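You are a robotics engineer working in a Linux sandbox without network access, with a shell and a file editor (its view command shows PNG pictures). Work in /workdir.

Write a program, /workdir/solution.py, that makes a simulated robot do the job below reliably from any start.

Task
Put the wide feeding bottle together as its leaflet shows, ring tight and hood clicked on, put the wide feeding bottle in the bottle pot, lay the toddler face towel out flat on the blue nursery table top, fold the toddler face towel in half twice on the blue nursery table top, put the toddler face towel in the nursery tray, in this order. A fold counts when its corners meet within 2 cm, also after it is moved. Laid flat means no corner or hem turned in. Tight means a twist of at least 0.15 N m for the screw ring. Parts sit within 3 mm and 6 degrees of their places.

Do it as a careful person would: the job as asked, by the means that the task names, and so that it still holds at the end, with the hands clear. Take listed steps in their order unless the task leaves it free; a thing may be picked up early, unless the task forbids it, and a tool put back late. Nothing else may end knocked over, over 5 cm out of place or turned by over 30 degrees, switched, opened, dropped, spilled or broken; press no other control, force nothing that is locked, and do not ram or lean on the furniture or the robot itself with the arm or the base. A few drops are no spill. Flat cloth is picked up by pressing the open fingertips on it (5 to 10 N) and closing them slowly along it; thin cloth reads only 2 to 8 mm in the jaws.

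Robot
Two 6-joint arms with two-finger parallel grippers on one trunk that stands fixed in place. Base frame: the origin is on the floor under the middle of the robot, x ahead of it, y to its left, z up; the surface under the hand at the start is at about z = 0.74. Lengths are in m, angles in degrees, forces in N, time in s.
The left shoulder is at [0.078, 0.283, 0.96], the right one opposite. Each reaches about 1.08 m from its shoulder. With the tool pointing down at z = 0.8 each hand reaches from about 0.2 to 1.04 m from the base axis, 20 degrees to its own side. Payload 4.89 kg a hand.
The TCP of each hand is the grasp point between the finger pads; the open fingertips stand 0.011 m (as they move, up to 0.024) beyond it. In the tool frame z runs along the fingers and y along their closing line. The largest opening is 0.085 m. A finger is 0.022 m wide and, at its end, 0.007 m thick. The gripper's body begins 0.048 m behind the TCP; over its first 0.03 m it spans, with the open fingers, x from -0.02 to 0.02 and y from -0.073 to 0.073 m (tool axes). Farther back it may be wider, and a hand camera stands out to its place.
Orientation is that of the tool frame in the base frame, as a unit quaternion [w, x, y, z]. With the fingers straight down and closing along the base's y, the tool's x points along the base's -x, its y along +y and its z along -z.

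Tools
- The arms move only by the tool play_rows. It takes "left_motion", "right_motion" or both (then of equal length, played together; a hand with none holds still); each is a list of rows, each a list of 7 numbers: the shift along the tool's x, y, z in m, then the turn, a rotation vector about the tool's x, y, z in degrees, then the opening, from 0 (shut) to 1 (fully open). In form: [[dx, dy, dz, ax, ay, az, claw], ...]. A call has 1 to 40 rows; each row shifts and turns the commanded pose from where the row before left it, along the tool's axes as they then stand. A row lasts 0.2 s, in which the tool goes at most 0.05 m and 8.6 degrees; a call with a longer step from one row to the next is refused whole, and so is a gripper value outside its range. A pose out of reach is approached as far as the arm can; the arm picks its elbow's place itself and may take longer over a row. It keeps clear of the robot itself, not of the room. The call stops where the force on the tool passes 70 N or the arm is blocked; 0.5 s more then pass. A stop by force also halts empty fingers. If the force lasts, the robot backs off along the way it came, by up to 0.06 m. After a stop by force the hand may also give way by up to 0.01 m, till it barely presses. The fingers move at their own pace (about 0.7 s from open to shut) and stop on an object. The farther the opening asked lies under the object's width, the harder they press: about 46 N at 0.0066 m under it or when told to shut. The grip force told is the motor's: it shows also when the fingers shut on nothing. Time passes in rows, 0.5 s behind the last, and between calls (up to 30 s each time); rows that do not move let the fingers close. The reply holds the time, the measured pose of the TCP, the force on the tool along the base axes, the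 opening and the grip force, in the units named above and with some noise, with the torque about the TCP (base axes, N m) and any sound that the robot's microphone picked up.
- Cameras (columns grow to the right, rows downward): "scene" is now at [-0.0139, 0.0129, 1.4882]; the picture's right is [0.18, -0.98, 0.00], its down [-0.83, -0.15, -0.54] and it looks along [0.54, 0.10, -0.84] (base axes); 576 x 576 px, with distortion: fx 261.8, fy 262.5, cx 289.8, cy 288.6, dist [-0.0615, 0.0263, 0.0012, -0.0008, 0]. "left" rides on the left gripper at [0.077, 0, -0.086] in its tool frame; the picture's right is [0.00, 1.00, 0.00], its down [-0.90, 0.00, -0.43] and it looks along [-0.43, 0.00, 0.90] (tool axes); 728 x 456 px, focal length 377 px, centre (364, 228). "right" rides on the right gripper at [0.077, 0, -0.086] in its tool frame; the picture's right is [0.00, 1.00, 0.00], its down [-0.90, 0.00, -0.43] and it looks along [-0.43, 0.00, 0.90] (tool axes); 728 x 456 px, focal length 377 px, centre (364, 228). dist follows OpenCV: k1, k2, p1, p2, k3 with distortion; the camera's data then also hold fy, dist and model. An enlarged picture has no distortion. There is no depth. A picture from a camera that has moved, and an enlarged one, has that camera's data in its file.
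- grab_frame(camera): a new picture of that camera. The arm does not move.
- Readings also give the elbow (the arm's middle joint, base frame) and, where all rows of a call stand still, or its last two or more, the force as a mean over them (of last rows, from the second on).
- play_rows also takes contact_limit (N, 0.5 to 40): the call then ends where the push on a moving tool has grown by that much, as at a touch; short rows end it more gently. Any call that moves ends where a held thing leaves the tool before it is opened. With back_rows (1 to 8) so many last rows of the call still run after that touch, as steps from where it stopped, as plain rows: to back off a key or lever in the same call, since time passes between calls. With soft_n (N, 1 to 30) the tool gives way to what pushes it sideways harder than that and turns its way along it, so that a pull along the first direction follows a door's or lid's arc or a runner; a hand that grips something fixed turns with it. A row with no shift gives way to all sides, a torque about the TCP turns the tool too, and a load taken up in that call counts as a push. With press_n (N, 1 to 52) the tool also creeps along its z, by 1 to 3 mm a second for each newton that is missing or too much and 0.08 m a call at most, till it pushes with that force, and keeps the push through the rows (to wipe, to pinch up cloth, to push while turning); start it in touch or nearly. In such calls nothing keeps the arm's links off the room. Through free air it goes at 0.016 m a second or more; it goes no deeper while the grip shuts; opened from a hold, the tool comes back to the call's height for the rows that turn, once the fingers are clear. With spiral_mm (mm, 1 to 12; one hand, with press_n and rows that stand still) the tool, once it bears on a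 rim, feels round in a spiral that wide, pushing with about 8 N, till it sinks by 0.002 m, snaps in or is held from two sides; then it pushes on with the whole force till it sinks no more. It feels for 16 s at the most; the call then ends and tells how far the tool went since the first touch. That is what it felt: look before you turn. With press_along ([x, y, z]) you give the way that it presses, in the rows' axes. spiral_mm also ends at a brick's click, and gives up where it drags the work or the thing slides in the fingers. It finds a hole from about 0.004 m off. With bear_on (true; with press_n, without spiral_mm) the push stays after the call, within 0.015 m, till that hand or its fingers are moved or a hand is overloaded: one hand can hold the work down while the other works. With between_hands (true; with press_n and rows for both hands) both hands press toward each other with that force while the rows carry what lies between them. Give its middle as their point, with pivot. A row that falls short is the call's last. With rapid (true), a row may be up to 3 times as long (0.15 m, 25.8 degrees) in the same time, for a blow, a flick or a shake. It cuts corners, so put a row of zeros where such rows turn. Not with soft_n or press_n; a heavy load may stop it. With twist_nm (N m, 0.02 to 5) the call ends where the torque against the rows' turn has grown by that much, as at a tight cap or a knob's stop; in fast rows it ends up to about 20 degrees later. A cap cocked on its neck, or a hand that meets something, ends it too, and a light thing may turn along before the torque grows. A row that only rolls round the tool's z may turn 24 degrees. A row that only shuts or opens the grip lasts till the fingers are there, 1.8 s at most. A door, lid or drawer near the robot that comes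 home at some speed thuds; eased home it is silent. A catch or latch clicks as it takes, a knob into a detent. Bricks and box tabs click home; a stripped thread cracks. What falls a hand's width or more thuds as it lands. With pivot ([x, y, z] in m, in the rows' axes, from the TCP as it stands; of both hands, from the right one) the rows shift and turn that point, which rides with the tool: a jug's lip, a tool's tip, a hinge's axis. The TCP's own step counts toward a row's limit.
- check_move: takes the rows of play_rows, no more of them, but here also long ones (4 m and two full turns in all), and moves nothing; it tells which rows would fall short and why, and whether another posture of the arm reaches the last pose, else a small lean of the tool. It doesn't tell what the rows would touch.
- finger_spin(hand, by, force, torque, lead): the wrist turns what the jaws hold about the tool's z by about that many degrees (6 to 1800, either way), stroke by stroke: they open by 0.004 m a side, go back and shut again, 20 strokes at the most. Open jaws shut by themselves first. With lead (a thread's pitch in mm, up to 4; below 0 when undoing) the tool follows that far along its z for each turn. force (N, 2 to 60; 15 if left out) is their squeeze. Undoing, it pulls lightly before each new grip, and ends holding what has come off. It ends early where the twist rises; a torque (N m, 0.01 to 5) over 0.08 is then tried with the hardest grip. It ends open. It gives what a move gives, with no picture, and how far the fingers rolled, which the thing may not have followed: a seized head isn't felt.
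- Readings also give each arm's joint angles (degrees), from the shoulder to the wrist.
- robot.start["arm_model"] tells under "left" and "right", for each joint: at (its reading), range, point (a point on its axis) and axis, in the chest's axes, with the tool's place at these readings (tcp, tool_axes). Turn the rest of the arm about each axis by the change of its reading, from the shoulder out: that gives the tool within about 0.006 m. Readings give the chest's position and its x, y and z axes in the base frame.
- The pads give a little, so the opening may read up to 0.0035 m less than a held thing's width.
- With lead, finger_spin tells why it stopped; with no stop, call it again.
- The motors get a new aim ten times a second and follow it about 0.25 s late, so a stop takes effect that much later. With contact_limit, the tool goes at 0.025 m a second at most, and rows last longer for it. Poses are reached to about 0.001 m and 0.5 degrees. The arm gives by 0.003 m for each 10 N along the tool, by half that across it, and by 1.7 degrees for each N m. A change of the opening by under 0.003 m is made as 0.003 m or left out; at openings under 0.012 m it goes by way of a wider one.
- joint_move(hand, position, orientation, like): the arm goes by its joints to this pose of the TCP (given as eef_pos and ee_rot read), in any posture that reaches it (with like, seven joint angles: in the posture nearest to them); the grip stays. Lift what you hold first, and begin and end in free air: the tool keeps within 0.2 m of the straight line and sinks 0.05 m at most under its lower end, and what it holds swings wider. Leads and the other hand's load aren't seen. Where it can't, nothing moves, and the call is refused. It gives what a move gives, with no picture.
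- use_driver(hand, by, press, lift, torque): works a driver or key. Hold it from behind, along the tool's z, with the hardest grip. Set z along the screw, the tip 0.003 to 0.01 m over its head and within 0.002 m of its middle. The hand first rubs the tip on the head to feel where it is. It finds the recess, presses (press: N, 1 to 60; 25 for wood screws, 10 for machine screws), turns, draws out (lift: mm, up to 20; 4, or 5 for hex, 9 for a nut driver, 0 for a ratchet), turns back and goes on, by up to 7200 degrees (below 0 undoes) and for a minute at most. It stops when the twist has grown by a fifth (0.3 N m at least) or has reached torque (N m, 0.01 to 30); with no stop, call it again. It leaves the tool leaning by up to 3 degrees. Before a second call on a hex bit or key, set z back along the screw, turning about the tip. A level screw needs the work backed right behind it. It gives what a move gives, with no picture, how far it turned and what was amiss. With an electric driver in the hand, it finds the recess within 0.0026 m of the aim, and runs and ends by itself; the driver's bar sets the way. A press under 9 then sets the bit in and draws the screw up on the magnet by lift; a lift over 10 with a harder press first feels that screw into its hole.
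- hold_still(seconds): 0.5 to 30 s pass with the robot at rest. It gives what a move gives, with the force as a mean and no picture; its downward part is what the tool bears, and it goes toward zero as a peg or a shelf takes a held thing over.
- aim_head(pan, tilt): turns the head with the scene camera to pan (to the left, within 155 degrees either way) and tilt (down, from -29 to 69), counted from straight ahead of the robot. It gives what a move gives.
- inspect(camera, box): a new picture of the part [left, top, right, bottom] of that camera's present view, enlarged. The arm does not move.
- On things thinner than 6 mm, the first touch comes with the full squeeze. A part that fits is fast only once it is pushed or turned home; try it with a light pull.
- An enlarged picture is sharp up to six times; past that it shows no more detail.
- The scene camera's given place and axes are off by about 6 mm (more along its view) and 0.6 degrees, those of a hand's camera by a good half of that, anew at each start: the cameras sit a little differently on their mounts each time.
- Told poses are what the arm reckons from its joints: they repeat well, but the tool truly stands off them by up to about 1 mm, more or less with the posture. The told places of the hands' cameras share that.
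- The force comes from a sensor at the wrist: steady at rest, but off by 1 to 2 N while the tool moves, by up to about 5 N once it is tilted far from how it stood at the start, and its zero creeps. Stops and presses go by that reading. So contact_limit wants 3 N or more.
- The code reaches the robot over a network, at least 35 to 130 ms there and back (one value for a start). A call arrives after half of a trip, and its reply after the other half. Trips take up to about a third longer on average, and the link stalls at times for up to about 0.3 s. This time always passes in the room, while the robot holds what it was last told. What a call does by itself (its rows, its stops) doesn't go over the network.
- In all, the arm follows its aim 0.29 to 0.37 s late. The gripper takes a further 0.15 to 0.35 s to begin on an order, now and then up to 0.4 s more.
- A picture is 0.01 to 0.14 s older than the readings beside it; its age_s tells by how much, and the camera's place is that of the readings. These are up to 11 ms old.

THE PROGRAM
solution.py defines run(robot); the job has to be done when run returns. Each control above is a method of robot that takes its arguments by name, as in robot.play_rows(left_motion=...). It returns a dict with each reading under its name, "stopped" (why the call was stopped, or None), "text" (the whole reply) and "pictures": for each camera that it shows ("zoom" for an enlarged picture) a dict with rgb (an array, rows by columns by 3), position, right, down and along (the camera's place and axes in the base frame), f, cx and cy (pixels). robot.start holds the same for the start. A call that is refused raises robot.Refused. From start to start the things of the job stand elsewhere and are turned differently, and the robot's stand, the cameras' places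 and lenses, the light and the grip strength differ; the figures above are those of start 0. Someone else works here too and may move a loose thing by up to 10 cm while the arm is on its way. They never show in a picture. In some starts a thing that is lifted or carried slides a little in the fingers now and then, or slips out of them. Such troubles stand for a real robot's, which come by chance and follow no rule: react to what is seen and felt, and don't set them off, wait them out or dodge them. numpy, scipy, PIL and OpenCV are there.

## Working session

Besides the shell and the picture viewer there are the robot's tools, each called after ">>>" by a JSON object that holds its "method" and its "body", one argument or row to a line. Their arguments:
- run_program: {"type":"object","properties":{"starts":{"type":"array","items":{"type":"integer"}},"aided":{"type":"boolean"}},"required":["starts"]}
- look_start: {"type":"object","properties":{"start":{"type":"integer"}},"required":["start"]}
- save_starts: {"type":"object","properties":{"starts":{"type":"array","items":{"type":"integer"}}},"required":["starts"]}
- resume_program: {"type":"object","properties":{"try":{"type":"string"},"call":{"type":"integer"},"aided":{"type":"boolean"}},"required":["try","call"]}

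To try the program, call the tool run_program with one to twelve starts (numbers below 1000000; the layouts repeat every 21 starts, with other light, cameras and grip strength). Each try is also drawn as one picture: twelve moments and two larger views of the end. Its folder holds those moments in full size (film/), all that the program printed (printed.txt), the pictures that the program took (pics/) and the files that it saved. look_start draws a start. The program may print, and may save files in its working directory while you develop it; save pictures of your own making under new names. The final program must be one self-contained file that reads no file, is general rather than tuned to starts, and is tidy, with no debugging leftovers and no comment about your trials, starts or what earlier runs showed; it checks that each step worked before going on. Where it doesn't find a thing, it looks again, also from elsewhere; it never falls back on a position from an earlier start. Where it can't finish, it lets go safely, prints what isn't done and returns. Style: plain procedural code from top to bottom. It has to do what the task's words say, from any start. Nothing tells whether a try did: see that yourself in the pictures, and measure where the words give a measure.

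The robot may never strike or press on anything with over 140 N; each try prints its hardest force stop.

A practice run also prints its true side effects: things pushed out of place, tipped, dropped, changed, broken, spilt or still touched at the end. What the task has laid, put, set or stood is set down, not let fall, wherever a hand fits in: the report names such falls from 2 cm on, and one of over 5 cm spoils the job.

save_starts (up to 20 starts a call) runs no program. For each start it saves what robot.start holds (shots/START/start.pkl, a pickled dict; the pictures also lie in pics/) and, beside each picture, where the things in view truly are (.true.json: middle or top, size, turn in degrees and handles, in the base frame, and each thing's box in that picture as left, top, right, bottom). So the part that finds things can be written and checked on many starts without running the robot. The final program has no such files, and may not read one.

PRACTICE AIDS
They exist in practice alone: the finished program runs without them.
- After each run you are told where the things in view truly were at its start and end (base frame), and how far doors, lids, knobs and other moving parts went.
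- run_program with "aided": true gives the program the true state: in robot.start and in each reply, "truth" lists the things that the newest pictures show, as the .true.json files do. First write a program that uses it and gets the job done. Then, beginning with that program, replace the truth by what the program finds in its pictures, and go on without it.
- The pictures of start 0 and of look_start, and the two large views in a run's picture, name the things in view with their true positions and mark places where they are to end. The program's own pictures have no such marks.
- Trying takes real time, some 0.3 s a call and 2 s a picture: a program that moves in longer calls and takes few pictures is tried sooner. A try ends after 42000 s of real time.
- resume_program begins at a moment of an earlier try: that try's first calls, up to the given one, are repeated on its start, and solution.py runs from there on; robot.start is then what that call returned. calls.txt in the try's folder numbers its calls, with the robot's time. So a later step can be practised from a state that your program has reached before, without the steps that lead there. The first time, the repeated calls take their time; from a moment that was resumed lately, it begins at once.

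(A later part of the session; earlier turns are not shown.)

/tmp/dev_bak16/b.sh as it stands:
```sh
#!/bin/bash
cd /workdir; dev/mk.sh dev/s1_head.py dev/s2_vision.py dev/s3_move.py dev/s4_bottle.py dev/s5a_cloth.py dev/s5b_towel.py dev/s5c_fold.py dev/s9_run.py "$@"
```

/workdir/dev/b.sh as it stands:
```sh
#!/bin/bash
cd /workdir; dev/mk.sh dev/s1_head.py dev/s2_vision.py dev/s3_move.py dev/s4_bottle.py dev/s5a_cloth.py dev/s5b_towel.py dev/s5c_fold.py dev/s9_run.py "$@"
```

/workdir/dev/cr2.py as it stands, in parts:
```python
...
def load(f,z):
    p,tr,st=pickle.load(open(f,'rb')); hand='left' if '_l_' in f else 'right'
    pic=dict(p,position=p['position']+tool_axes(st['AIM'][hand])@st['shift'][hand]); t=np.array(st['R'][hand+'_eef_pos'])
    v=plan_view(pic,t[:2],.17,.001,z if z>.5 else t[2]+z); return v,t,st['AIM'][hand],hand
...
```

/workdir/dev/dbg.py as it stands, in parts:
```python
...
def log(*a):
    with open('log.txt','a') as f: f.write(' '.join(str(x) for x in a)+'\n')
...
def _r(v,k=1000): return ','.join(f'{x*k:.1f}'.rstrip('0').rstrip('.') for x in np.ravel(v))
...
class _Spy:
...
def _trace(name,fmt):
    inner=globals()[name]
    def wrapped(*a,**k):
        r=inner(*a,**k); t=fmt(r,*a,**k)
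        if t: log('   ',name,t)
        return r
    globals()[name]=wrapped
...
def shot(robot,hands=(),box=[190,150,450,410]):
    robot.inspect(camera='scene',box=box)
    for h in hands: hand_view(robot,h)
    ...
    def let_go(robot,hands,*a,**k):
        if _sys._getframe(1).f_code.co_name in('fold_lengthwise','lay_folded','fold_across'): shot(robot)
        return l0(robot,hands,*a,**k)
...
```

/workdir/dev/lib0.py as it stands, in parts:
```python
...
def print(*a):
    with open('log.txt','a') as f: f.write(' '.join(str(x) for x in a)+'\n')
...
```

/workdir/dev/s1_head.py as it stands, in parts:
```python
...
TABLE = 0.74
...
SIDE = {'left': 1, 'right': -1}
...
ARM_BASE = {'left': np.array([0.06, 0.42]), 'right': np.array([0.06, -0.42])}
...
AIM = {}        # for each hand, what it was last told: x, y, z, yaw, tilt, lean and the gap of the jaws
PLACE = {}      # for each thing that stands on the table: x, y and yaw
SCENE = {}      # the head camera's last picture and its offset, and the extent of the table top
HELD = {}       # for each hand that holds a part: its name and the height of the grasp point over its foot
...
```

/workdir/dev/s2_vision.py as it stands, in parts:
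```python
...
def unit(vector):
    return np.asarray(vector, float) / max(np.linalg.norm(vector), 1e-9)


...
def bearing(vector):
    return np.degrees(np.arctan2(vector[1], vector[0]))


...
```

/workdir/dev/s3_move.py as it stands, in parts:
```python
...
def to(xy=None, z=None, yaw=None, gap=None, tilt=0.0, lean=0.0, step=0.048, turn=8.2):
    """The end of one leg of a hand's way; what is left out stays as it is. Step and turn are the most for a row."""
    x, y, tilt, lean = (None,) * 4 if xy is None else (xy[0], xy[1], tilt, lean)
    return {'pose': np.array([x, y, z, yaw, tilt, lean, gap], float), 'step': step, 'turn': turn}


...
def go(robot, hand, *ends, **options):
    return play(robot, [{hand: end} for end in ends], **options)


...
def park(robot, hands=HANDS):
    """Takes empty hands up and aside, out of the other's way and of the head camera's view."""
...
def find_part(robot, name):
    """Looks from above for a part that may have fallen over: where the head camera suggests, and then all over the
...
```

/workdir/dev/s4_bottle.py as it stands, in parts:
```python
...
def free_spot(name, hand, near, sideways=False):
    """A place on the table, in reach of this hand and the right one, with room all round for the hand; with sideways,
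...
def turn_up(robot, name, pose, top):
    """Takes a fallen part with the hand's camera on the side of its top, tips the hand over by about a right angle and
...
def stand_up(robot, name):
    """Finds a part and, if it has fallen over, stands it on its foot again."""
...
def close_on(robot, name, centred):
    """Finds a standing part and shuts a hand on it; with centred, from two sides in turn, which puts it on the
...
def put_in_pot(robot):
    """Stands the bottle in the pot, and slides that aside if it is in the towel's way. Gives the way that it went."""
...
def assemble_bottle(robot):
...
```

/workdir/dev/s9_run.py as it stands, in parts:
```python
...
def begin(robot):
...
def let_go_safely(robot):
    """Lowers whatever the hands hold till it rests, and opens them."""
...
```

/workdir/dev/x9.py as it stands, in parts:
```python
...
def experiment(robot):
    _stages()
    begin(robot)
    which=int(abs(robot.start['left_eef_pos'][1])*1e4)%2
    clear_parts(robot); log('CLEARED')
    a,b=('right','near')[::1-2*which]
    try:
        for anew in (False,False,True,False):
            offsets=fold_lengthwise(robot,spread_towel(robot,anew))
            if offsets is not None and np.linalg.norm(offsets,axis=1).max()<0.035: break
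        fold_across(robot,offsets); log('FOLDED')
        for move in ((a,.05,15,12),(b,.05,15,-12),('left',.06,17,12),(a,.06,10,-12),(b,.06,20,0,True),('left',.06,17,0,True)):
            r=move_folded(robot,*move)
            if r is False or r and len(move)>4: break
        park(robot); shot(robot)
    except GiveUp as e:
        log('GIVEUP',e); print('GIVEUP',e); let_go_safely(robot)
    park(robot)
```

```bash
cd /workdir && cat > dev/x10.py <<'EOF'
CAP=2700
VAR=KEYS
_trace('find_part',lambda r,ro,n: f'{n} {r[0]} ({_r(r[1].round(3))}) top {r[2]}')
_trace('find_anywhere',lambda r,v,n,*a: f'{n} {a} {r[0]:.2f} ({_r(r[1].round(3))}) {r[2]}' if a else '')
def topple(robot,name,high=0.05):
    h=close_on(robot,name,False)[0]; HELD.clear()
    spot=free_spot(name,h,AIM[h][:2],True); yaw=bearing(spot-ARM_BASE[h])+125*SIDE[h]
    go(robot,h,to(z=0.98),to(spot,yaw=yaw),to(spot+(0,0.03*SIDE[h]),tilt=75,turn=20),to(z=TABLE+high,step=0.05),to(),rapid=True)
    let_go(robot,[h],0.085); log('TOPPLED',name)
def invert(robot,name):
    topple(robot,name,0.04)
    pose,xy,top=find_part(robot,name); PLACE[name]=np.r_[xy,0]
    if pose=='lying':
        turn_up(robot,name,pose,top+180); log('INVERTED',name)
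    PLACE.pop(name)
def experiment(robot):
    begin(robot)
    var=min(VAR,key=lambda v:np.linalg.norm(np.array(v[0])-robot.start['left_eef_pos']))[1]; log('VARIANT',var)
    if var!='full':
        for name in var:
            try:
                (invert if name[0]=='!' else topple)(robot,name.strip('!'))
                stand_up(robot,name.strip('!')); log('STOOD',name)
            except GiveUp as e: log('GIVEUP',e)
        return
    global holds
    h0=holds; done=set()
    def holds(hand):
        f=_sys._getframe(1); who=f.f_code.co_name; who=f.f_back.f_code.co_name if who=='carry' else who
        if who in('tighten_ring','put_in_pot') and who not in done:
            done.add(who); log('DROP',who)
            half=(AIM[hand][:2]+SCENE['axis'])/2
            go(robot,hand,to(half,step=0.04),to(half+0.04*unit(AIM[hand][:2]-half),gap=0.07,step=0.015),to(gap=0))
        return h0(hand)
    try:
        assemble_bottle(robot); put_in_pot(robot); log('BOTTLE DONE')
    except GiveUp as e: log('GIVEUP',e); let_go_safely(robot)
    park(robot); shot(robot)
EOF
python3 - <<'EOF'
import pickle
V={0:['!vent','bottle','teat'],4:['!ring','hood','sleeve'],9:['bottle','!vent','ring'],12:['teat','hood','!ring'],2:'full',6:'full',14:'full',17:'full'}
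keys=[(list(map(float,pickle.load(open(f'/workdir/shots/{k}/start.pkl','rb'))['left_eef_pos'])),v) for k,v in V.items()]
print(keys)
s=open('/workdir/dev/x10.py').read().replace('KEYS',repr(keys)); open('/workdir/dev/x10.py','w').write(s)
EOF
dev/b.sh dev/dbg.py dev/x10.py && time python3 dev/mock.py 0 2 2>&1 | tail; grep -E "GIVEUP|STOOD|DROP|DONE|Trace|Error|find_part" /tmp/mock/0/log.txt /tmp/mock/2/log.txt
```

```text
[([0.65, 0.362, 1.0948], ['!vent', 'bottle', 'teat']), ([0.6131, 0.3511, 1.07], ['!ring', 'hood', 'sleeve']), ([0.6236, 0.4249, 1.0577], ['bottle', '!vent', 'ring']), ([0.6203, 0.2044, 1.0949], ['teat', 'hood', '!ring']), ([0.5033, 0.2466, 1.1188], 'full'), ([0.5988, 0.3078, 1.086], 'full'), ([0.5698, 0.3436, 1.0916], 'full'), ([0.574, 0.2001, 1.0168], 'full')]
0 done 88 calls 196 s ['teat']
2 done 90 calls 178 s ['sleeve', 'vent', 'teat', 'ring']
/tmp/mock/0/log.txt:#12 21s park:414<survey<find_part R(450,-520,1060) o85.0 F(0,0,0)  
/tmp/mock/0/log.txt:#13 PIC 013_s_find_part_invert vent(441.3,-130,760,0)
/tmp/mock/0/log.txt:#14 PIC 014_s_survey_find_part
/tmp/mock/0/log.txt:#15 23s travel:423<find_part<invert R(402.1,-130,950) o85.0 F(0,0,0)  
/tmp/mock/0/log.txt:#16 PIC 016_r_find_part_invert
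/tmp/mock/0/log.txt:    find_part vent standing (441,-130) top 0
/tmp/mock/0/log.txt:#17 25s park:414<survey<find_part R(450,-520,1060) o85.0 F(0,0,0)  
/tmp/mock/0/log.txt:#18 PIC 018_s_find_part_stand_up
/tmp/mock/0/log.txt:#19 PIC 019_s_survey_find_part
/tmp/mock/0/log.txt:#20 27s travel:423<find_part<stand_up R(402.1,-130,950) o85.0 F(0,0,0)  
/tmp/mock/0/log.txt:#21 PIC 021_r_find_part_stand_up
/tmp/mock/0/log.txt:    find_part vent standing (441,-130) top 0
/tmp/mock/0/log.txt:STOOD !vent
/tmp/mock/0/log.txt:#30 44s park:414<survey<find_part R(450,-520,1060) o85.0 F(0,0,0)  
/tmp/mock/0/log.txt:#31 PIC 031_s_find_part_stand_up bottle(611.3,10,760,0)
/tmp/mock/0/log.txt:#32 PIC 032_s_survey_find_part
/tmp/mock/0/log.txt:#33 46s travel:423<find_part<stand_up R(517.9,10,950) o85.0 F(0,0,0)  
/tmp/mock/0/log.txt:#34 PIC 034_r_find_part_stand_up
/tmp/mock/0/log.txt:#35 48s travel:423<find_part<stand_up R(538.8,8.3,950) o85.0 F(0,0,0)  
/tmp/mock/0/log.txt:#36 PIC 036_r_find_part_stand_up
/tmp/mock/0/log.txt:#37 49s travel:423<find_part<stand_up R(547.5,10,950) o85.0 F(0,0,0)  
/tmp/mock/0/log.txt:#38 PIC 038_r_find_part_stand_up
/tmp/mock/0/log.txt:#39 50s travel:423<find_part<stand_up R(577.5,13.3,950) o85.0 F(0,0,0)  
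/tmp/mock/0/log.txt:#40 PIC 040_r_find_part_stand_up
/tmp/mock/0/log.txt:#41 52s travel:423<find_part<stand_up R(594.3,-0,950) o85.0 F(0,0,0)  
/tmp/mock/0/log.txt:#42 PIC 042_r_find_part_stand_up
/tmp/mock/0/log.txt:#43 53s travel:423<find_part<stand_up R(535.9,8.3,950) o85.0 F(0,0,0)  
/tmp/mock/0/log.txt:#44 PIC 044_r_find_part_stand_up
/tmp/mock/0/log.txt:#45 55s travel:423<find_part<stand_up R(374.3,-0,950) o85.0 F(0,0,0)  
/tmp/mock/0/log.txt:#46 PIC 046_r_find_part_stand_up
/tmp/mock/0/log.txt:#47 56s travel:423<find_part<stand_up R(540.9,6.7,950) o85.0 F(0,0,0)  
/tmp/mock/0/log.txt:#48 PIC 048_r_find_part_stand_up
/tmp/mock/0/log.txt:#49 58s park:414<travel<find_part R(450,-520,1060) o85.0 F(0,0,0)  
/tmp/mock/0/log.txt:#50 60s travel:423<find_part<stand_up L(544.3,250,950) o85.0 F(0,0,0)  
/tmp/mock/0/log.txt:#51 PIC 051_l_find_part_stand_up
/tmp/mock/0/log.txt:#52 62s park:414<travel<find_part L(450,520,1060) o85.0 F(0,0,0)  
/tmp/mock/0/log.txt:#53 64s travel:423<find_part<stand_up R(543.4,24.2,950) o85.0 F(0,0,0)  
/tmp/mock/0/log.txt:#54 PIC 054_r_find_part_stand_up
/tmp/mock/0/log.txt:#55 66s travel:423<find_part<stand_up R(374.3,250,950) o85.0 F(0,0,0)  
/tmp/mock/0/log.txt:#56 PIC 056_r_find_part_stand_up
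/tmp/mock/0/log.txt:#57 69s travel:423<find_part<stand_up R(374.3,-280,950) o85.0 F(0,0,0)  
/tmp/mock/0/log.txt:#58 PIC 058_r_find_part_stand_up
/tmp/mock/0/log.txt:#59 70s travel:423<find_part<stand_up R(594.3,-280,950) o85.0 F(0,0,0)  
/tmp/mock/0/log.txt:#60 PIC 060_r_find_part_stand_up
/tmp/mock/0/log.txt:GIVEUP the bottle is not to be seen
/tmp/mock/0/log.txt:#69 90s park:414<survey<find_part R(450,-520,1060) o85.0 F(0,0,0)  
/tmp/mock/0/log.txt:#70 PIC 070_s_find_part_stand_up teat(611.3,10,760,0)
/tmp/mock/0/log.txt:#71 PIC 071_s_survey_find_part
/tmp/mock/0/log.txt:#72 92s travel:423<find_part<stand_up R(616.3,10,950) o85.0 F(0,0,0)  
/tmp/mock/0/log.txt:#73 PIC 073_r_find_part_stand_up
/tmp/mock/0/log.txt:    find_part teat lying (627,6) top 313.5
/tmp/mock/0/log.txt:#79 105s park:414<survey<find_part R(450,-520,1060) o58.0 F(0,0,0)  
/tmp/mock/0/log.txt:#80 PIC 080_s_find_part_stand_up
/tmp/mock/0/log.txt:#81 PIC 081_s_survey_find_part
/tmp/mock/0/log.txt:#82 108s travel:423<find_part<stand_up R(616.3,10,950) o85.0 F(0,0,0)  
/tmp/mock/0/log.txt:#83 PIC 083_r_find_part_stand_up
/tmp/mock/0/log.txt:    find_part teat lying (627,6) top 313.5
/tmp/mock/0/log.txt:#89 120s park:414<survey<find_part R(450,-520,1060) o58.0 F(0,0,0)  
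/tmp/mock/0/log.txt:#90 PIC 090_s_find_part_stand_up
/tmp/mock/0/log.txt:#91 PIC 091_s_survey_find_part
/tmp/mock/0/log.txt:#92 123s travel:423<find_part<stand_up R(616.3,10,950) o85.0 F(0,0,0)  
/tmp/mock/0/log.txt:#93 PIC 093_r_find_part_stand_up
/tmp/mock/0/log.txt:    find_part teat lying (627,6) top 313.5
/tmp/mock/0/log.txt:#99 136s park:414<survey<find_part R(450,-520,1060) o58.0 F(0,0,0)  
/tmp/mock/0/log.txt:#100 PIC 100_s_find_part_stand_up
/tmp/mock/0/log.txt:#101 PIC 101_s_survey_find_part
/tmp/mock/0/log.txt:#102 139s travel:423<find_part<stand_up R(616.3,10,950) o85.0 F(0,0,0)  
/tmp/mock/0/log.txt:#103 PIC 103_r_find_part_stand_up
/tmp/mock/0/log.txt:    find_part teat lying (627,6) top 313.5
/tmp/mock/0/log.txt:#109 151s park:414<survey<find_part R(450,-520,1060) o58.0 F(0,0,0)  
/tmp/mock/0/log.txt:#110 PIC 110_s_find_part_stand_up
/tmp/mock/0/log.txt:#111 PIC 111_s_survey_find_part
/tmp/mock/0/log.txt:#112 154s travel:423<find_part<stand_up R(616.3,10,950) o85.0 F(0,0,0)  
/tmp/mock/0/log.txt:#113 PIC 113_r_find_part_stand_up
/tmp/mock/0/log.txt:    find_part teat lying (627,6) top 313.5
/tmp/mock/0/log.txt:#119 167s park:414<survey<find_part R(450,-520,1060) o58.0 F(0,0,0)  
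/tmp/mock/0/log.txt:#120 PIC 120_s_find_part_stand_up
/tmp/mock/0/log.txt:#121 PIC 121_s_survey_find_part
/tmp/mock/0/log.txt:#122 170s travel:423<find_part<stand_up R(616.3,10,950) o85.0 F(0,0,0)  
/tmp/mock/0/log.txt:#123 PIC 123_r_find_part_stand_up
/tmp/mock/0/log.txt:    find_part teat lying (627,6) top 313.5
/tmp/mock/0/log.txt:#129 182s park:414<survey<find_part R(450,-520,1060) o58.0 F(0,0,0)  
/tmp/mock/0/log.txt:#130 PIC 130_s_find_part_stand_up
/tmp/mock/0/log.txt:#131 PIC 131_s_survey_find_part
/tmp/mock/0/log.txt:#132 185s travel:423<find_part<stand_up R(616.3,10,950) o85.0 F(0,0,0)  
/tmp/mock/0/log.txt:#133 PIC 133_r_find_part_stand_up
/tmp/mock/0/log.txt:    find_part teat lying (627,6) top 313.5
/tmp/mock/0/log.txt:GIVEUP the teat could not be stood up
/tmp/mock/2/log.txt:DROP tighten_ring
/tmp/mock/2/log.txt:#109 157s park:414<survey<find_part R(450,-520,1060) o60.0 F(0,0,0)  
/tmp/mock/2/log.txt:#110 PIC 110_s_find_part_stand_up bottle(636.5,-18,760,0) sleeve(636.5,-18,760,0) vent(636.5,-18,760,0) teat(636.5,-18,760,0) ring(636.5,-18,760,0)
/tmp/mock/2/log.txt:#111 PIC 111_s_survey_find_part
/tmp/mock/2/log.txt:#112 159s travel:423<find_part<stand_up R(568.3,-115,950) o85.0 F(0,0,0)  
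/tmp/mock/2/log.txt:#113 PIC 113_r_find_part_stand_up
/tmp/mock/2/log.txt:#114 160s travel:423<find_part<stand_up R(646,-0,950) o85.0 F(0,0,0)  
/tmp/mock/2/log.txt:#115 PIC 115_r_find_part_stand_up
/tmp/mock/2/log.txt:#116 162s travel:423<find_part<stand_up R(679.3,-86.7,950) o85.0 F(0,0,0)  
/tmp/mock/2/log.txt:#117 PIC 117_r_find_part_stand_up
/tmp/mock/2/log.txt:#118 164s travel:423<find_part<stand_up R(426,-0,950) o85.0 F(0,0,0)  
/tmp/mock/2/log.txt:#119 PIC 119_r_find_part_stand_up
/tmp/mock/2/log.txt:#120 166s park:414<travel<find_part R(450,-520,1060) o85.0 F(0,0,0)  
/tmp/mock/2/log.txt:#121 168s travel:423<find_part<stand_up L(596,250,950) o85.0 F(0,0,0)  
/tmp/mock/2/log.txt:#122 PIC 122_l_find_part_stand_up
/tmp/mock/2/log.txt:#123 169s park:414<travel<find_part L(450,520,1060) o85.0 F(0,0,0)  
/tmp/mock/2/log.txt:#124 172s travel:423<find_part<stand_up R(426,250,950) o85.0 F(0,0,0)  
/tmp/mock/2/log.txt:#125 PIC 125_r_find_part_stand_up
/tmp/mock/2/log.txt:#126 175s travel:423<find_part<stand_up R(426,-280,950) o85.0 F(0,0,0)  
/tmp/mock/2/log.txt:#127 PIC 127_r_find_part_stand_up
/tmp/mock/2/log.txt:#128 176s travel:423<find_part<stand_up R(646,-280,950) o85.0 F(0,0,0)  
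/tmp/mock/2/log.txt:#129 PIC 129_r_find_part_stand_up
/tmp/mock/2/log.txt:GIVEUP the bottle is not to be seen
real	2m26.137s
user	2m11.555s
sys	0m13.320s
```

>>> {"method": "run_program", "body": {
  "starts": [0,4,9,12,2,6,14,17],
  "aided": true
}}

```text
start 0: the program ran to its end; ended at 247 s after 118 calls; force stops 2, the hardest at 76 N; side effects: none; picture: runs/040_start0/film.png
truly, at the start (base frame, m): wide feeding bottle middle [0.593, -0.027, 0.792], turned 84.0 degrees; grip sleeve middle [0.658, 0.096, 0.756], turned 127.0 degrees; air vent middle [0.541, 0.263, 0.75], turned -76.0 degrees; amber teat middle [0.475, 0.199, 0.76], turned 114.0 degrees; screw ring middle [0.519, 0.11, 0.751], turned -159.0 degrees; teat hood middle [0.421, -0.03, 0.766], turned 76.0 degrees; bottle pot top [0.368, -0.138, 0.744], turned -108.0 degrees; toddler face towel middle [0.53, 0.475, 0.767], its own corners [[0.61, 0.503, 0.776], [0.62, 0.433, 0.747], [0.601, 0.451, 0.76], [0.464, 0.573, 0.747]], 26% lying open; blue nursery table top top [0.655, 0.15, 0.74], turned -90.0 degrees; nursery tray top [0.592, -0.212, 0.744], turned -98.0 degrees; nursery tray middle [0.592, -0.212, 0.757], turned -98.0 degrees; bottle pot middle [0.368, -0.138, 0.77], turned -108.0 degrees; bottle leaflet middle [0.854, 0.161, 0.873], turned -97.0 degrees; small towel basket middle [0.531, 0.512, 0.762], turned -113.0 degrees
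truly, at the end (base frame, m): wide feeding bottle middle [0.62, 0.048, 0.792], turned 176.0 degrees; grip sleeve middle [0.669, 0.098, 0.756], turned 125.0 degrees; air vent middle [0.445, -0.07, 0.75], turned -170.0 degrees; amber teat middle [0.396, -0.179, 0.75], turned -78.0 degrees; screw ring middle [0.519, 0.11, 0.751], turned -159.0 degrees; teat hood middle [0.421, -0.03, 0.766], turned 76.0 degrees; bottle pot top [0.35, -0.136, 0.744], turned -115.0 degrees; toddler face towel middle [0.53, 0.475, 0.767], its own corners [[0.61, 0.503, 0.776], [0.62, 0.433, 0.747], [0.601, 0.451, 0.76], [0.464, 0.573, 0.747]], 26% lying open; blue nursery table top top [0.655, 0.15, 0.74], turned -90.0 degrees; nursery tray top [0.528, -0.183, 0.744], turned -71.0 degrees; nursery tray middle [0.528, -0.183, 0.757], turned -71.0 degrees; small towel basket middle [0.531, 0.512, 0.762], turned -113.0 degrees; bottle pot middle [0.35, -0.136, 0.77], turned -115.0 degrees

start 4: the program ran to its end; ended at 405 s after 176 calls; force stops 0; side effects: none; picture: runs/040_start4/film.png
truly, at the start (base frame, m): wide feeding bottle middle [0.639, 0.11, 0.792], turned -15.0 degrees; grip sleeve middle [0.539, -0.026, 0.756], turned 35.0 degrees; air vent middle [0.58, 0.186, 0.75], turned -144.0 degrees; amber teat middle [0.774, 0.07, 0.76], turned 114.0 degrees; screw ring middle [0.643, -0.003, 0.751], turned 153.0 degrees; teat hood middle [0.757, -0.114, 0.766], turned -74.0 degrees; toddler face towel middle [0.629, 0.373, 0.765], its own corners [[0.711, 0.403, 0.776], [0.72, 0.332, 0.748], [0.703, 0.354, 0.759], [0.563, 0.454, 0.777]], 28% lying open; blue nursery table top top [0.755, 0.05, 0.74], turned -90.0 degrees; nursery tray top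 [0.689, -0.291, 0.744], turned -91.0 degrees; bottle pot middle [0.465, -0.193, 0.77], turned -113.0 degrees; small towel basket middle [0.622, 0.36, 0.762], turned -81.0 degrees; nursery tray middle [0.689, -0.291, 0.757], turned -91.0 degrees
truly, at the end (base frame, m): wide feeding bottle middle [0.611, 0.109, 0.792], turned -40.0 degrees; grip sleeve middle [0.591, -0.035, 0.756], turned 126.0 degrees; air vent middle [0.58, 0.186, 0.75], turned -144.0 degrees; amber teat middle [0.774, 0.07, 0.76], turned 114.0 degrees; screw ring middle [0.505, 0.089, 0.751], turned 155.0 degrees; teat hood middle [0.679, 0.102, 0.764], turned 162.0 degrees; bottle pot top [0.465, -0.193, 0.744], turned -113.0 degrees; toddler face towel middle [0.629, 0.373, 0.765], its own corners [[0.711, 0.403, 0.776], [0.72, 0.332, 0.748], [0.703, 0.354, 0.759], [0.563, 0.454, 0.777]], 28% lying open; blue nursery table top top [0.755, 0.05, 0.74], turned -90.0 degrees; nursery tray top [0.698, -0.311, 0.744], turned -88.0 degrees; bottle pot middle [0.465, -0.193, 0.77], turned -113.0 degrees; nursery tray middle [0.698, -0.311, 0.757], turned -88.0 degrees; small towel basket middle [0.622, 0.36, 0.762], turned -81.0 degrees; bottle leaflet middle [0.968, 0.028, 0.873], turned -103.0 degrees

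start 9: the program ran to its end; ended at 368 s after 139 calls; force stops 0; side effects: none; picture: runs/040_start9/film.png
truly, at the start (base frame, m): wide feeding bottle middle [0.691, -0.013, 0.792], turned 44.0 degrees; grip sleeve middle [0.457, 0.244, 0.756], turned -104.0 degrees; air vent middle [0.654, 0.157, 0.75], turned -111.0 degrees; amber teat middle [0.397, -0.01, 0.76], turned 16.0 degrees; screw ring middle [0.574, 0.181, 0.751], turned -174.0 degrees; teat hood middle [0.571, -0.018, 0.766], turned 88.0 degrees; bottle pot top [0.427, 0.091, 0.744], turned 123.0 degrees; toddler face towel middle [0.529, 0.474, 0.767], its own corners [[0.611, 0.504, 0.777], [0.617, 0.433, 0.749], [0.603, 0.452, 0.765], [0.46, 0.575, 0.747]], 27% lying open; blue nursery table top top [0.655, 0.15, 0.74], turned -90.0 degrees; nursery tray top [0.538, -0.214, 0.744], turned -74.0 degrees; small towel basket middle [0.554, 0.516, 0.762], turned -71.0 degrees; nursery tray middle [0.538, -0.214, 0.757], turned -74.0 degrees; bottle pot middle [0.427, 0.091, 0.77], turned 123.0 degrees; bottle leaflet middle [0.855, 0.197, 0.873], turned -90.0 degrees
truly, at the end (base frame, m): wide feeding bottle middle [0.692, 0.044, 0.792], turned 138.0 degrees; grip sleeve middle [0.457, 0.244, 0.756], turned -104.0 degrees; air vent middle [0.692, -0.026, 0.75], turned 177.0 degrees; amber teat middle [0.398, -0.01, 0.76], turned 17.0 degrees; screw ring middle [0.341, -0.01, 0.751], turned 170.0 degrees; teat hood middle [0.571, -0.018, 0.766], turned 88.0 degrees; bottle pot top [0.427, 0.091, 0.744], turned 123.0 degrees; toddler face towel middle [0.529, 0.474, 0.767], its own corners [[0.611, 0.504, 0.777], [0.617, 0.433, 0.749], [0.603, 0.452, 0.765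], [0.46, 0.575, 0.747]], 27% lying open; blue nursery table top top [0.655, 0.15, 0.74], turned -90.0 degrees; nursery tray top [0.541, -0.214, 0.744], turned -74.0 degrees; nursery tray middle [0.541, -0.214, 0.757], turned -74.0 degrees; bottle pot middle [0.427, 0.091, 0.77], turned 123.0 degrees; small towel basket middle [0.554, 0.516, 0.762], turned -71.0 degrees

start 12: the program ran to its end; ended at 393 s after 162 calls; force stops 0; side effects: none; picture: runs/040_start12/film.png
truly, at the start (base frame, m): wide feeding bottle middle [0.637, 0.082, 0.792], turned 146.0 degrees; grip sleeve middle [0.377, 0.135, 0.756], turned -151.0 degrees; air vent middle [0.541, 0.054, 0.75], turned -79.0 degrees; amber teat middle [0.489, 0.176, 0.76], turned 0.0 degrees; screw ring middle [0.597, -0.063, 0.751], turned -86.0 degrees; teat hood middle [0.438, 0.039, 0.766], turned 151.0 degrees; toddler face towel middle [0.529, 0.371, 0.765], its own corners [[0.61, 0.403, 0.776], [0.62, 0.332, 0.748], [0.601, 0.355, 0.759], [0.465, 0.446, 0.782]], 28% lying open; blue nursery table top top [0.655, 0.05, 0.74], turned -90.0 degrees; nursery tray top [0.635, -0.308, 0.744], turned -68.0 degrees; nursery tray middle [0.635, -0.308, 0.757], turned -68.0 degrees; bottle pot middle [0.408, -0.268, 0.77], turned -104.0 degrees; bottle leaflet middle [0.858, 0.074, 0.873], turned -78.0 degrees; small towel basket middle [0.53, 0.356, 0.762], turned -77.0 degrees
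truly, at the end (base frame, m): wide feeding bottle middle [0.642, 0.082, 0.792], turned 148.0 degrees; grip sleeve middle [0.377, 0.135, 0.756], turned -151.0 degrees; air vent middle [0.539, 0.054, 0.75], turned -78.0 degrees; amber teat middle [0.496, -0.041, 0.76], turned 16.0 degrees; screw ring middle [0.614, 0.036, 0.751], turned -58.0 degrees; teat hood middle [0.401, -0.01, 0.766], turned 31.0 degrees; toddler face towel middle [0.529, 0.371, 0.765], its own corners [[0.61, 0.403, 0.776], [0.62, 0.332, 0.748], [0.601, 0.355, 0.759], [0.465, 0.446, 0.782]], 28% lying open; blue nursery table top top [0.655, 0.05, 0.74], turned -90.0 degrees; nursery tray top [0.678, -0.318, 0.744], turned -67.0 degrees; bottle leaflet middle [0.858, 0.074, 0.873], turned -78.0 degrees; nursery tray middle [0.678, -0.318, 0.757], turned -67.0 degrees; bottle pot middle [0.407, -0.268, 0.77], turned -105.0 degrees; small towel basket middle [0.53, 0.356, 0.762], turned -77.0 degrees

start 2: the program ran to its end; ended at 456 s after 205 calls; force stops 0; side effects: none; picture: runs/040_start2/film.png
truly, at the start (base frame, m): wide feeding bottle middle [0.646, 0.046, 0.792], turned -44.0 degrees; grip sleeve middle [0.506, 0.075, 0.756], turned -85.0 degrees; air vent middle [0.402, 0.088, 0.75], turned 92.0 degrees; amber teat middle [0.693, 0.165, 0.76], turned 177.0 degrees; screw ring middle [0.544, -0.103, 0.751], turned -147.0 degrees; teat hood middle [0.642, -0.125, 0.766], turned -94.0 degrees; toddler face towel middle [0.579, 0.373, 0.765], its own corners [[0.657, 0.414, 0.788], [0.653, 0.334, 0.76], [0.655, 0.362, 0.758], [0.515, 0.474, 0.748]], 28% lying open; blue nursery table top top [0.705, 0.05, 0.74], turned -90.0 degrees; nursery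 tray top [0.712, -0.334, 0.744], turned -96.0 degrees; nursery tray middle [0.712, -0.334, 0.757], turned -96.0 degrees; bottle pot middle [0.499, -0.339, 0.77], turned -77.0 degrees; small towel basket middle [0.562, 0.406, 0.762], turned -119.0 degrees
truly, at the end (base frame, m): wide feeding bottle middle [0.499, -0.341, 0.796], turned 27.0 degrees; grip sleeve middle [0.492, 0.042, 0.756], turned -66.0 degrees; amber teat middle [0.499, -0.34, 0.874], turned -108.0 degrees; screw ring middle [0.499, -0.341, 0.849], turned -59.0 degrees; teat hood middle [0.499, -0.341, 0.875], turned 80.0 degrees; toddler face towel middle [0.579, 0.373, 0.765], its own corners [[0.657, 0.414, 0.788], [0.653, 0.334, 0.76], [0.655, 0.362, 0.758], [0.515, 0.474, 0.748]], 28% lying open; blue nursery table top top [0.705, 0.05, 0.74], turned -90.0 degrees; nursery tray top [0.712, -0.334, 0.744], turned -96.0 degrees; small towel basket middle [0.562, 0.406, 0.762], turned -119.0 degrees; bottle pot middle [0.5, -0.339, 0.77], turned -77.0 degrees; nursery tray middle [0.712, -0.334, 0.757], turned -96.0 degrees

start 6: the program ran to its end; ended at 305 s after 160 calls; force stops 0; side effects: none; picture: runs/040_start6/film.png
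truly, at the start (base frame, m): wide feeding bottle middle [0.609, 0.069, 0.792], turned 103.0 degrees; grip sleeve middle [0.435, 0.153, 0.756], turned -90.0 degrees; air vent middle [0.571, 0.185, 0.75], turned 9.0 degrees; amber teat middle [0.512, -0.062, 0.76], turned -162.0 degrees; screw ring middle [0.354, 0.049, 0.751], turned -8.0 degrees; teat hood middle [0.494, 0.069, 0.766], turned 174.0 degrees; bottle pot top [0.369, -0.248, 0.744], turned -110.0 degrees; toddler face towel middle [0.529, 0.426, 0.767], its own corners [[0.611, 0.455, 0.776], [0.62, 0.383, 0.747], [0.602, 0.406, 0.762], [0.461, 0.524, 0.747]], 26% lying open; blue nursery table top top [0.655, 0.1, 0.74], turned -90.0 degrees; nursery tray top [0.583, -0.267, 0.744], turned -88.0 degrees; nursery tray middle [0.583, -0.267, 0.757], turned -88.0 degrees; small towel basket middle [0.539, 0.457, 0.762], turned -93.0 degrees; bottle pot middle [0.369, -0.248, 0.77], turned -110.0 degrees; bottle leaflet middle [0.848, 0.052, 0.873], turned -83.0 degrees
truly, at the end (base frame, m): wide feeding bottle middle [0.368, -0.246, 0.796], turned 18.0 degrees; grip sleeve middle [0.368, -0.246, 0.771], turned -96.0 degrees; air vent middle [0.368, -0.246, 0.847], turned -111.0 degrees; amber teat middle [0.368, -0.246, 0.874], turned 75.0 degrees; screw ring middle [0.368, -0.246, 0.849], turned -110.0 degrees; teat hood middle [0.368, -0.246, 0.875], turned -12.0 degrees; bottle pot top [0.369, -0.248, 0.744], turned -110.0 degrees; toddler face towel middle [0.529, 0.426, 0.767], its own corners [[0.611, 0.455, 0.776], [0.62, 0.383, 0.747], [0.602, 0.406, 0.762], [0.461, 0.524, 0.747]], 26% lying open; blue nursery table top top [0.655, 0.1, 0.74], turned -90.0 degrees; nursery tray top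 [0.583, -0.267, 0.744], turned -88.0 degrees; small towel basket middle [0.539, 0.457, 0.762], turned -93.0 degrees; bottle pot middle [0.369, -0.248, 0.77], turned -110.0 degrees; nursery tray middle [0.583, -0.267, 0.757], turned -88.0 degrees

start 14: the program ran to its end; ended at 571 s after 240 calls; force stops 0; side effects: none; picture: runs/040_start14/film.png
truly, at the start (base frame, m): wide feeding bottle middle [0.635, 0.16, 0.792], turned 1.0 degrees; grip sleeve middle [0.534, 0.243, 0.756], turned -49.0 degrees; air vent middle [0.595, -0.034, 0.75], turned -176.0 degrees; amber teat middle [0.648, 0.032, 0.76], turned 26.0 degrees; screw ring middle [0.732, 0.01, 0.751], turned 92.0 degrees; teat hood middle [0.762, 0.144, 0.766], turned 52.0 degrees; bottle pot top [0.49, 0.029, 0.744], turned 54.0 degrees; toddler face towel middle [0.627, 0.429, 0.767], its own corners [[0.707, 0.458, 0.785], [0.715, 0.388, 0.762], [0.698, 0.406, 0.772], [0.559, 0.527, 0.747]], 26% lying open; blue nursery table top top [0.755, 0.1, 0.74], turned -90.0 degrees; nursery tray top [0.657, -0.246, 0.744], turned -87.0 degrees; nursery tray middle [0.657, -0.246, 0.757], turned -87.0 degrees; small towel basket middle [0.629, 0.462, 0.762], turned -69.0 degrees; bottle pot middle [0.49, 0.029, 0.77], turned 54.0 degrees
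truly, at the end (base frame, m): wide feeding bottle middle [0.467, -0.221, 0.792], turned 40.0 degrees; grip sleeve middle [0.463, -0.112, 0.756], turned 149.0 degrees; screw ring middle [0.467, -0.221, 0.845], turned 138.0 degrees; teat hood middle [0.467, -0.221, 0.872], turned 3.0 degrees; bottle pot top [0.49, 0.029, 0.744], turned 54.0 degrees; toddler face towel middle [0.627, 0.429, 0.767], its own corners [[0.707, 0.458, 0.785], [0.715, 0.388, 0.762], [0.698, 0.406, 0.772], [0.559, 0.527, 0.747]], 26% lying open; blue nursery table top top [0.755, 0.1, 0.74], turned -90.0 degrees; nursery tray top [0.658, -0.247, 0.744], turned -87.0 degrees; small towel basket middle [0.629, 0.462, 0.762], turned -69.0 degrees
e "solution.py", line 1907, in shot
    robot.inspect(camera='scene',box=box)
    ~~~~~~~~~~~~~^^^^^^^^^^^^^^^^^^^^^^^^
  File "solution.py", line 1862, in call
    if _tm.time()-_T0>CAP: raise RuntimeError('wall cap')
                           ^^^^^^^^^^^^^^^^^^^^^^^^^^^^^^
RuntimeError: wall cap

start 17: the program ran to its end; ended at 413 s after 209 calls; force stops 0; side effects: none; picture: runs/040_start17/film.png
truly, at the start (base frame, m): wide feeding bottle middle [0.683, -0.181, 0.792], turned -176.0 degrees; grip sleeve middle [0.563, -0.124, 0.756], turned 94.0 degrees; air vent middle [0.501, 0.009, 0.75], turned 168.0 degrees; amber teat middle [0.564, 0.017, 0.76], turned 119.0 degrees; screw ring middle [0.701, -0.039, 0.751], turned 0.0 degrees; teat hood middle [0.482, -0.107, 0.766], turned -65.0 degrees; bottle pot top [0.4, -0.273, 0.744], turned -101.0 degrees; toddler face towel middle [0.583, 0.276, 0.768], its own corners [[0.662, 0.306, 0.776], [0.671, 0.233, 0.75], [0.656, 0.257, 0.759], [0.541, 0.368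, 0.75]], 25% lying open; blue nursery table top top [0.705, -0.05, 0.74], turned -90.0 degrees; nursery tray top [0.607, -0.371, 0.744], turned -93.0 degrees; small towel basket middle [0.631, 0.296, 0.762], turned -114.0 degrees; nursery tray middle [0.607, -0.371, 0.757], turned -93.0 degrees; bottle pot middle [0.4, -0.273, 0.77], turned -101.0 degrees
truly, at the end (base frame, m): wide feeding bottle middle [0.374, -0.402, 0.796], turned 123.0 degrees; grip sleeve middle [0.374, -0.401, 0.771], turned 66.0 degrees; air vent middle [0.374, -0.402, 0.847], turned 112.0 degrees; amber teat middle [0.374, -0.401, 0.874], turned 31.0 degrees; screw ring middle [0.374, -0.402, 0.849], turned -137.0 degrees; teat hood middle [0.374, -0.402, 0.875], turned 116.0 degrees; toddler face towel middle [0.583, 0.276, 0.768], its own corners [[0.662, 0.306, 0.776], [0.671, 0.233, 0.75], [0.656, 0.257, 0.759], [0.541, 0.368, 0.75]], 25% lying open; blue nursery table top top [0.705, -0.05, 0.74], turned -90.0 degrees; nursery tray top [0.607, -0.371, 0.744], turned -93.0 degrees; bottle pot middle [0.375, -0.397, 0.77], turned -88.0 degrees; nursery tray middle [0.607, -0.371, 0.757], turned -93.0 degrees; small towel basket middle [0.631, 0.296, 0.762], turned -114.0 degrees
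```

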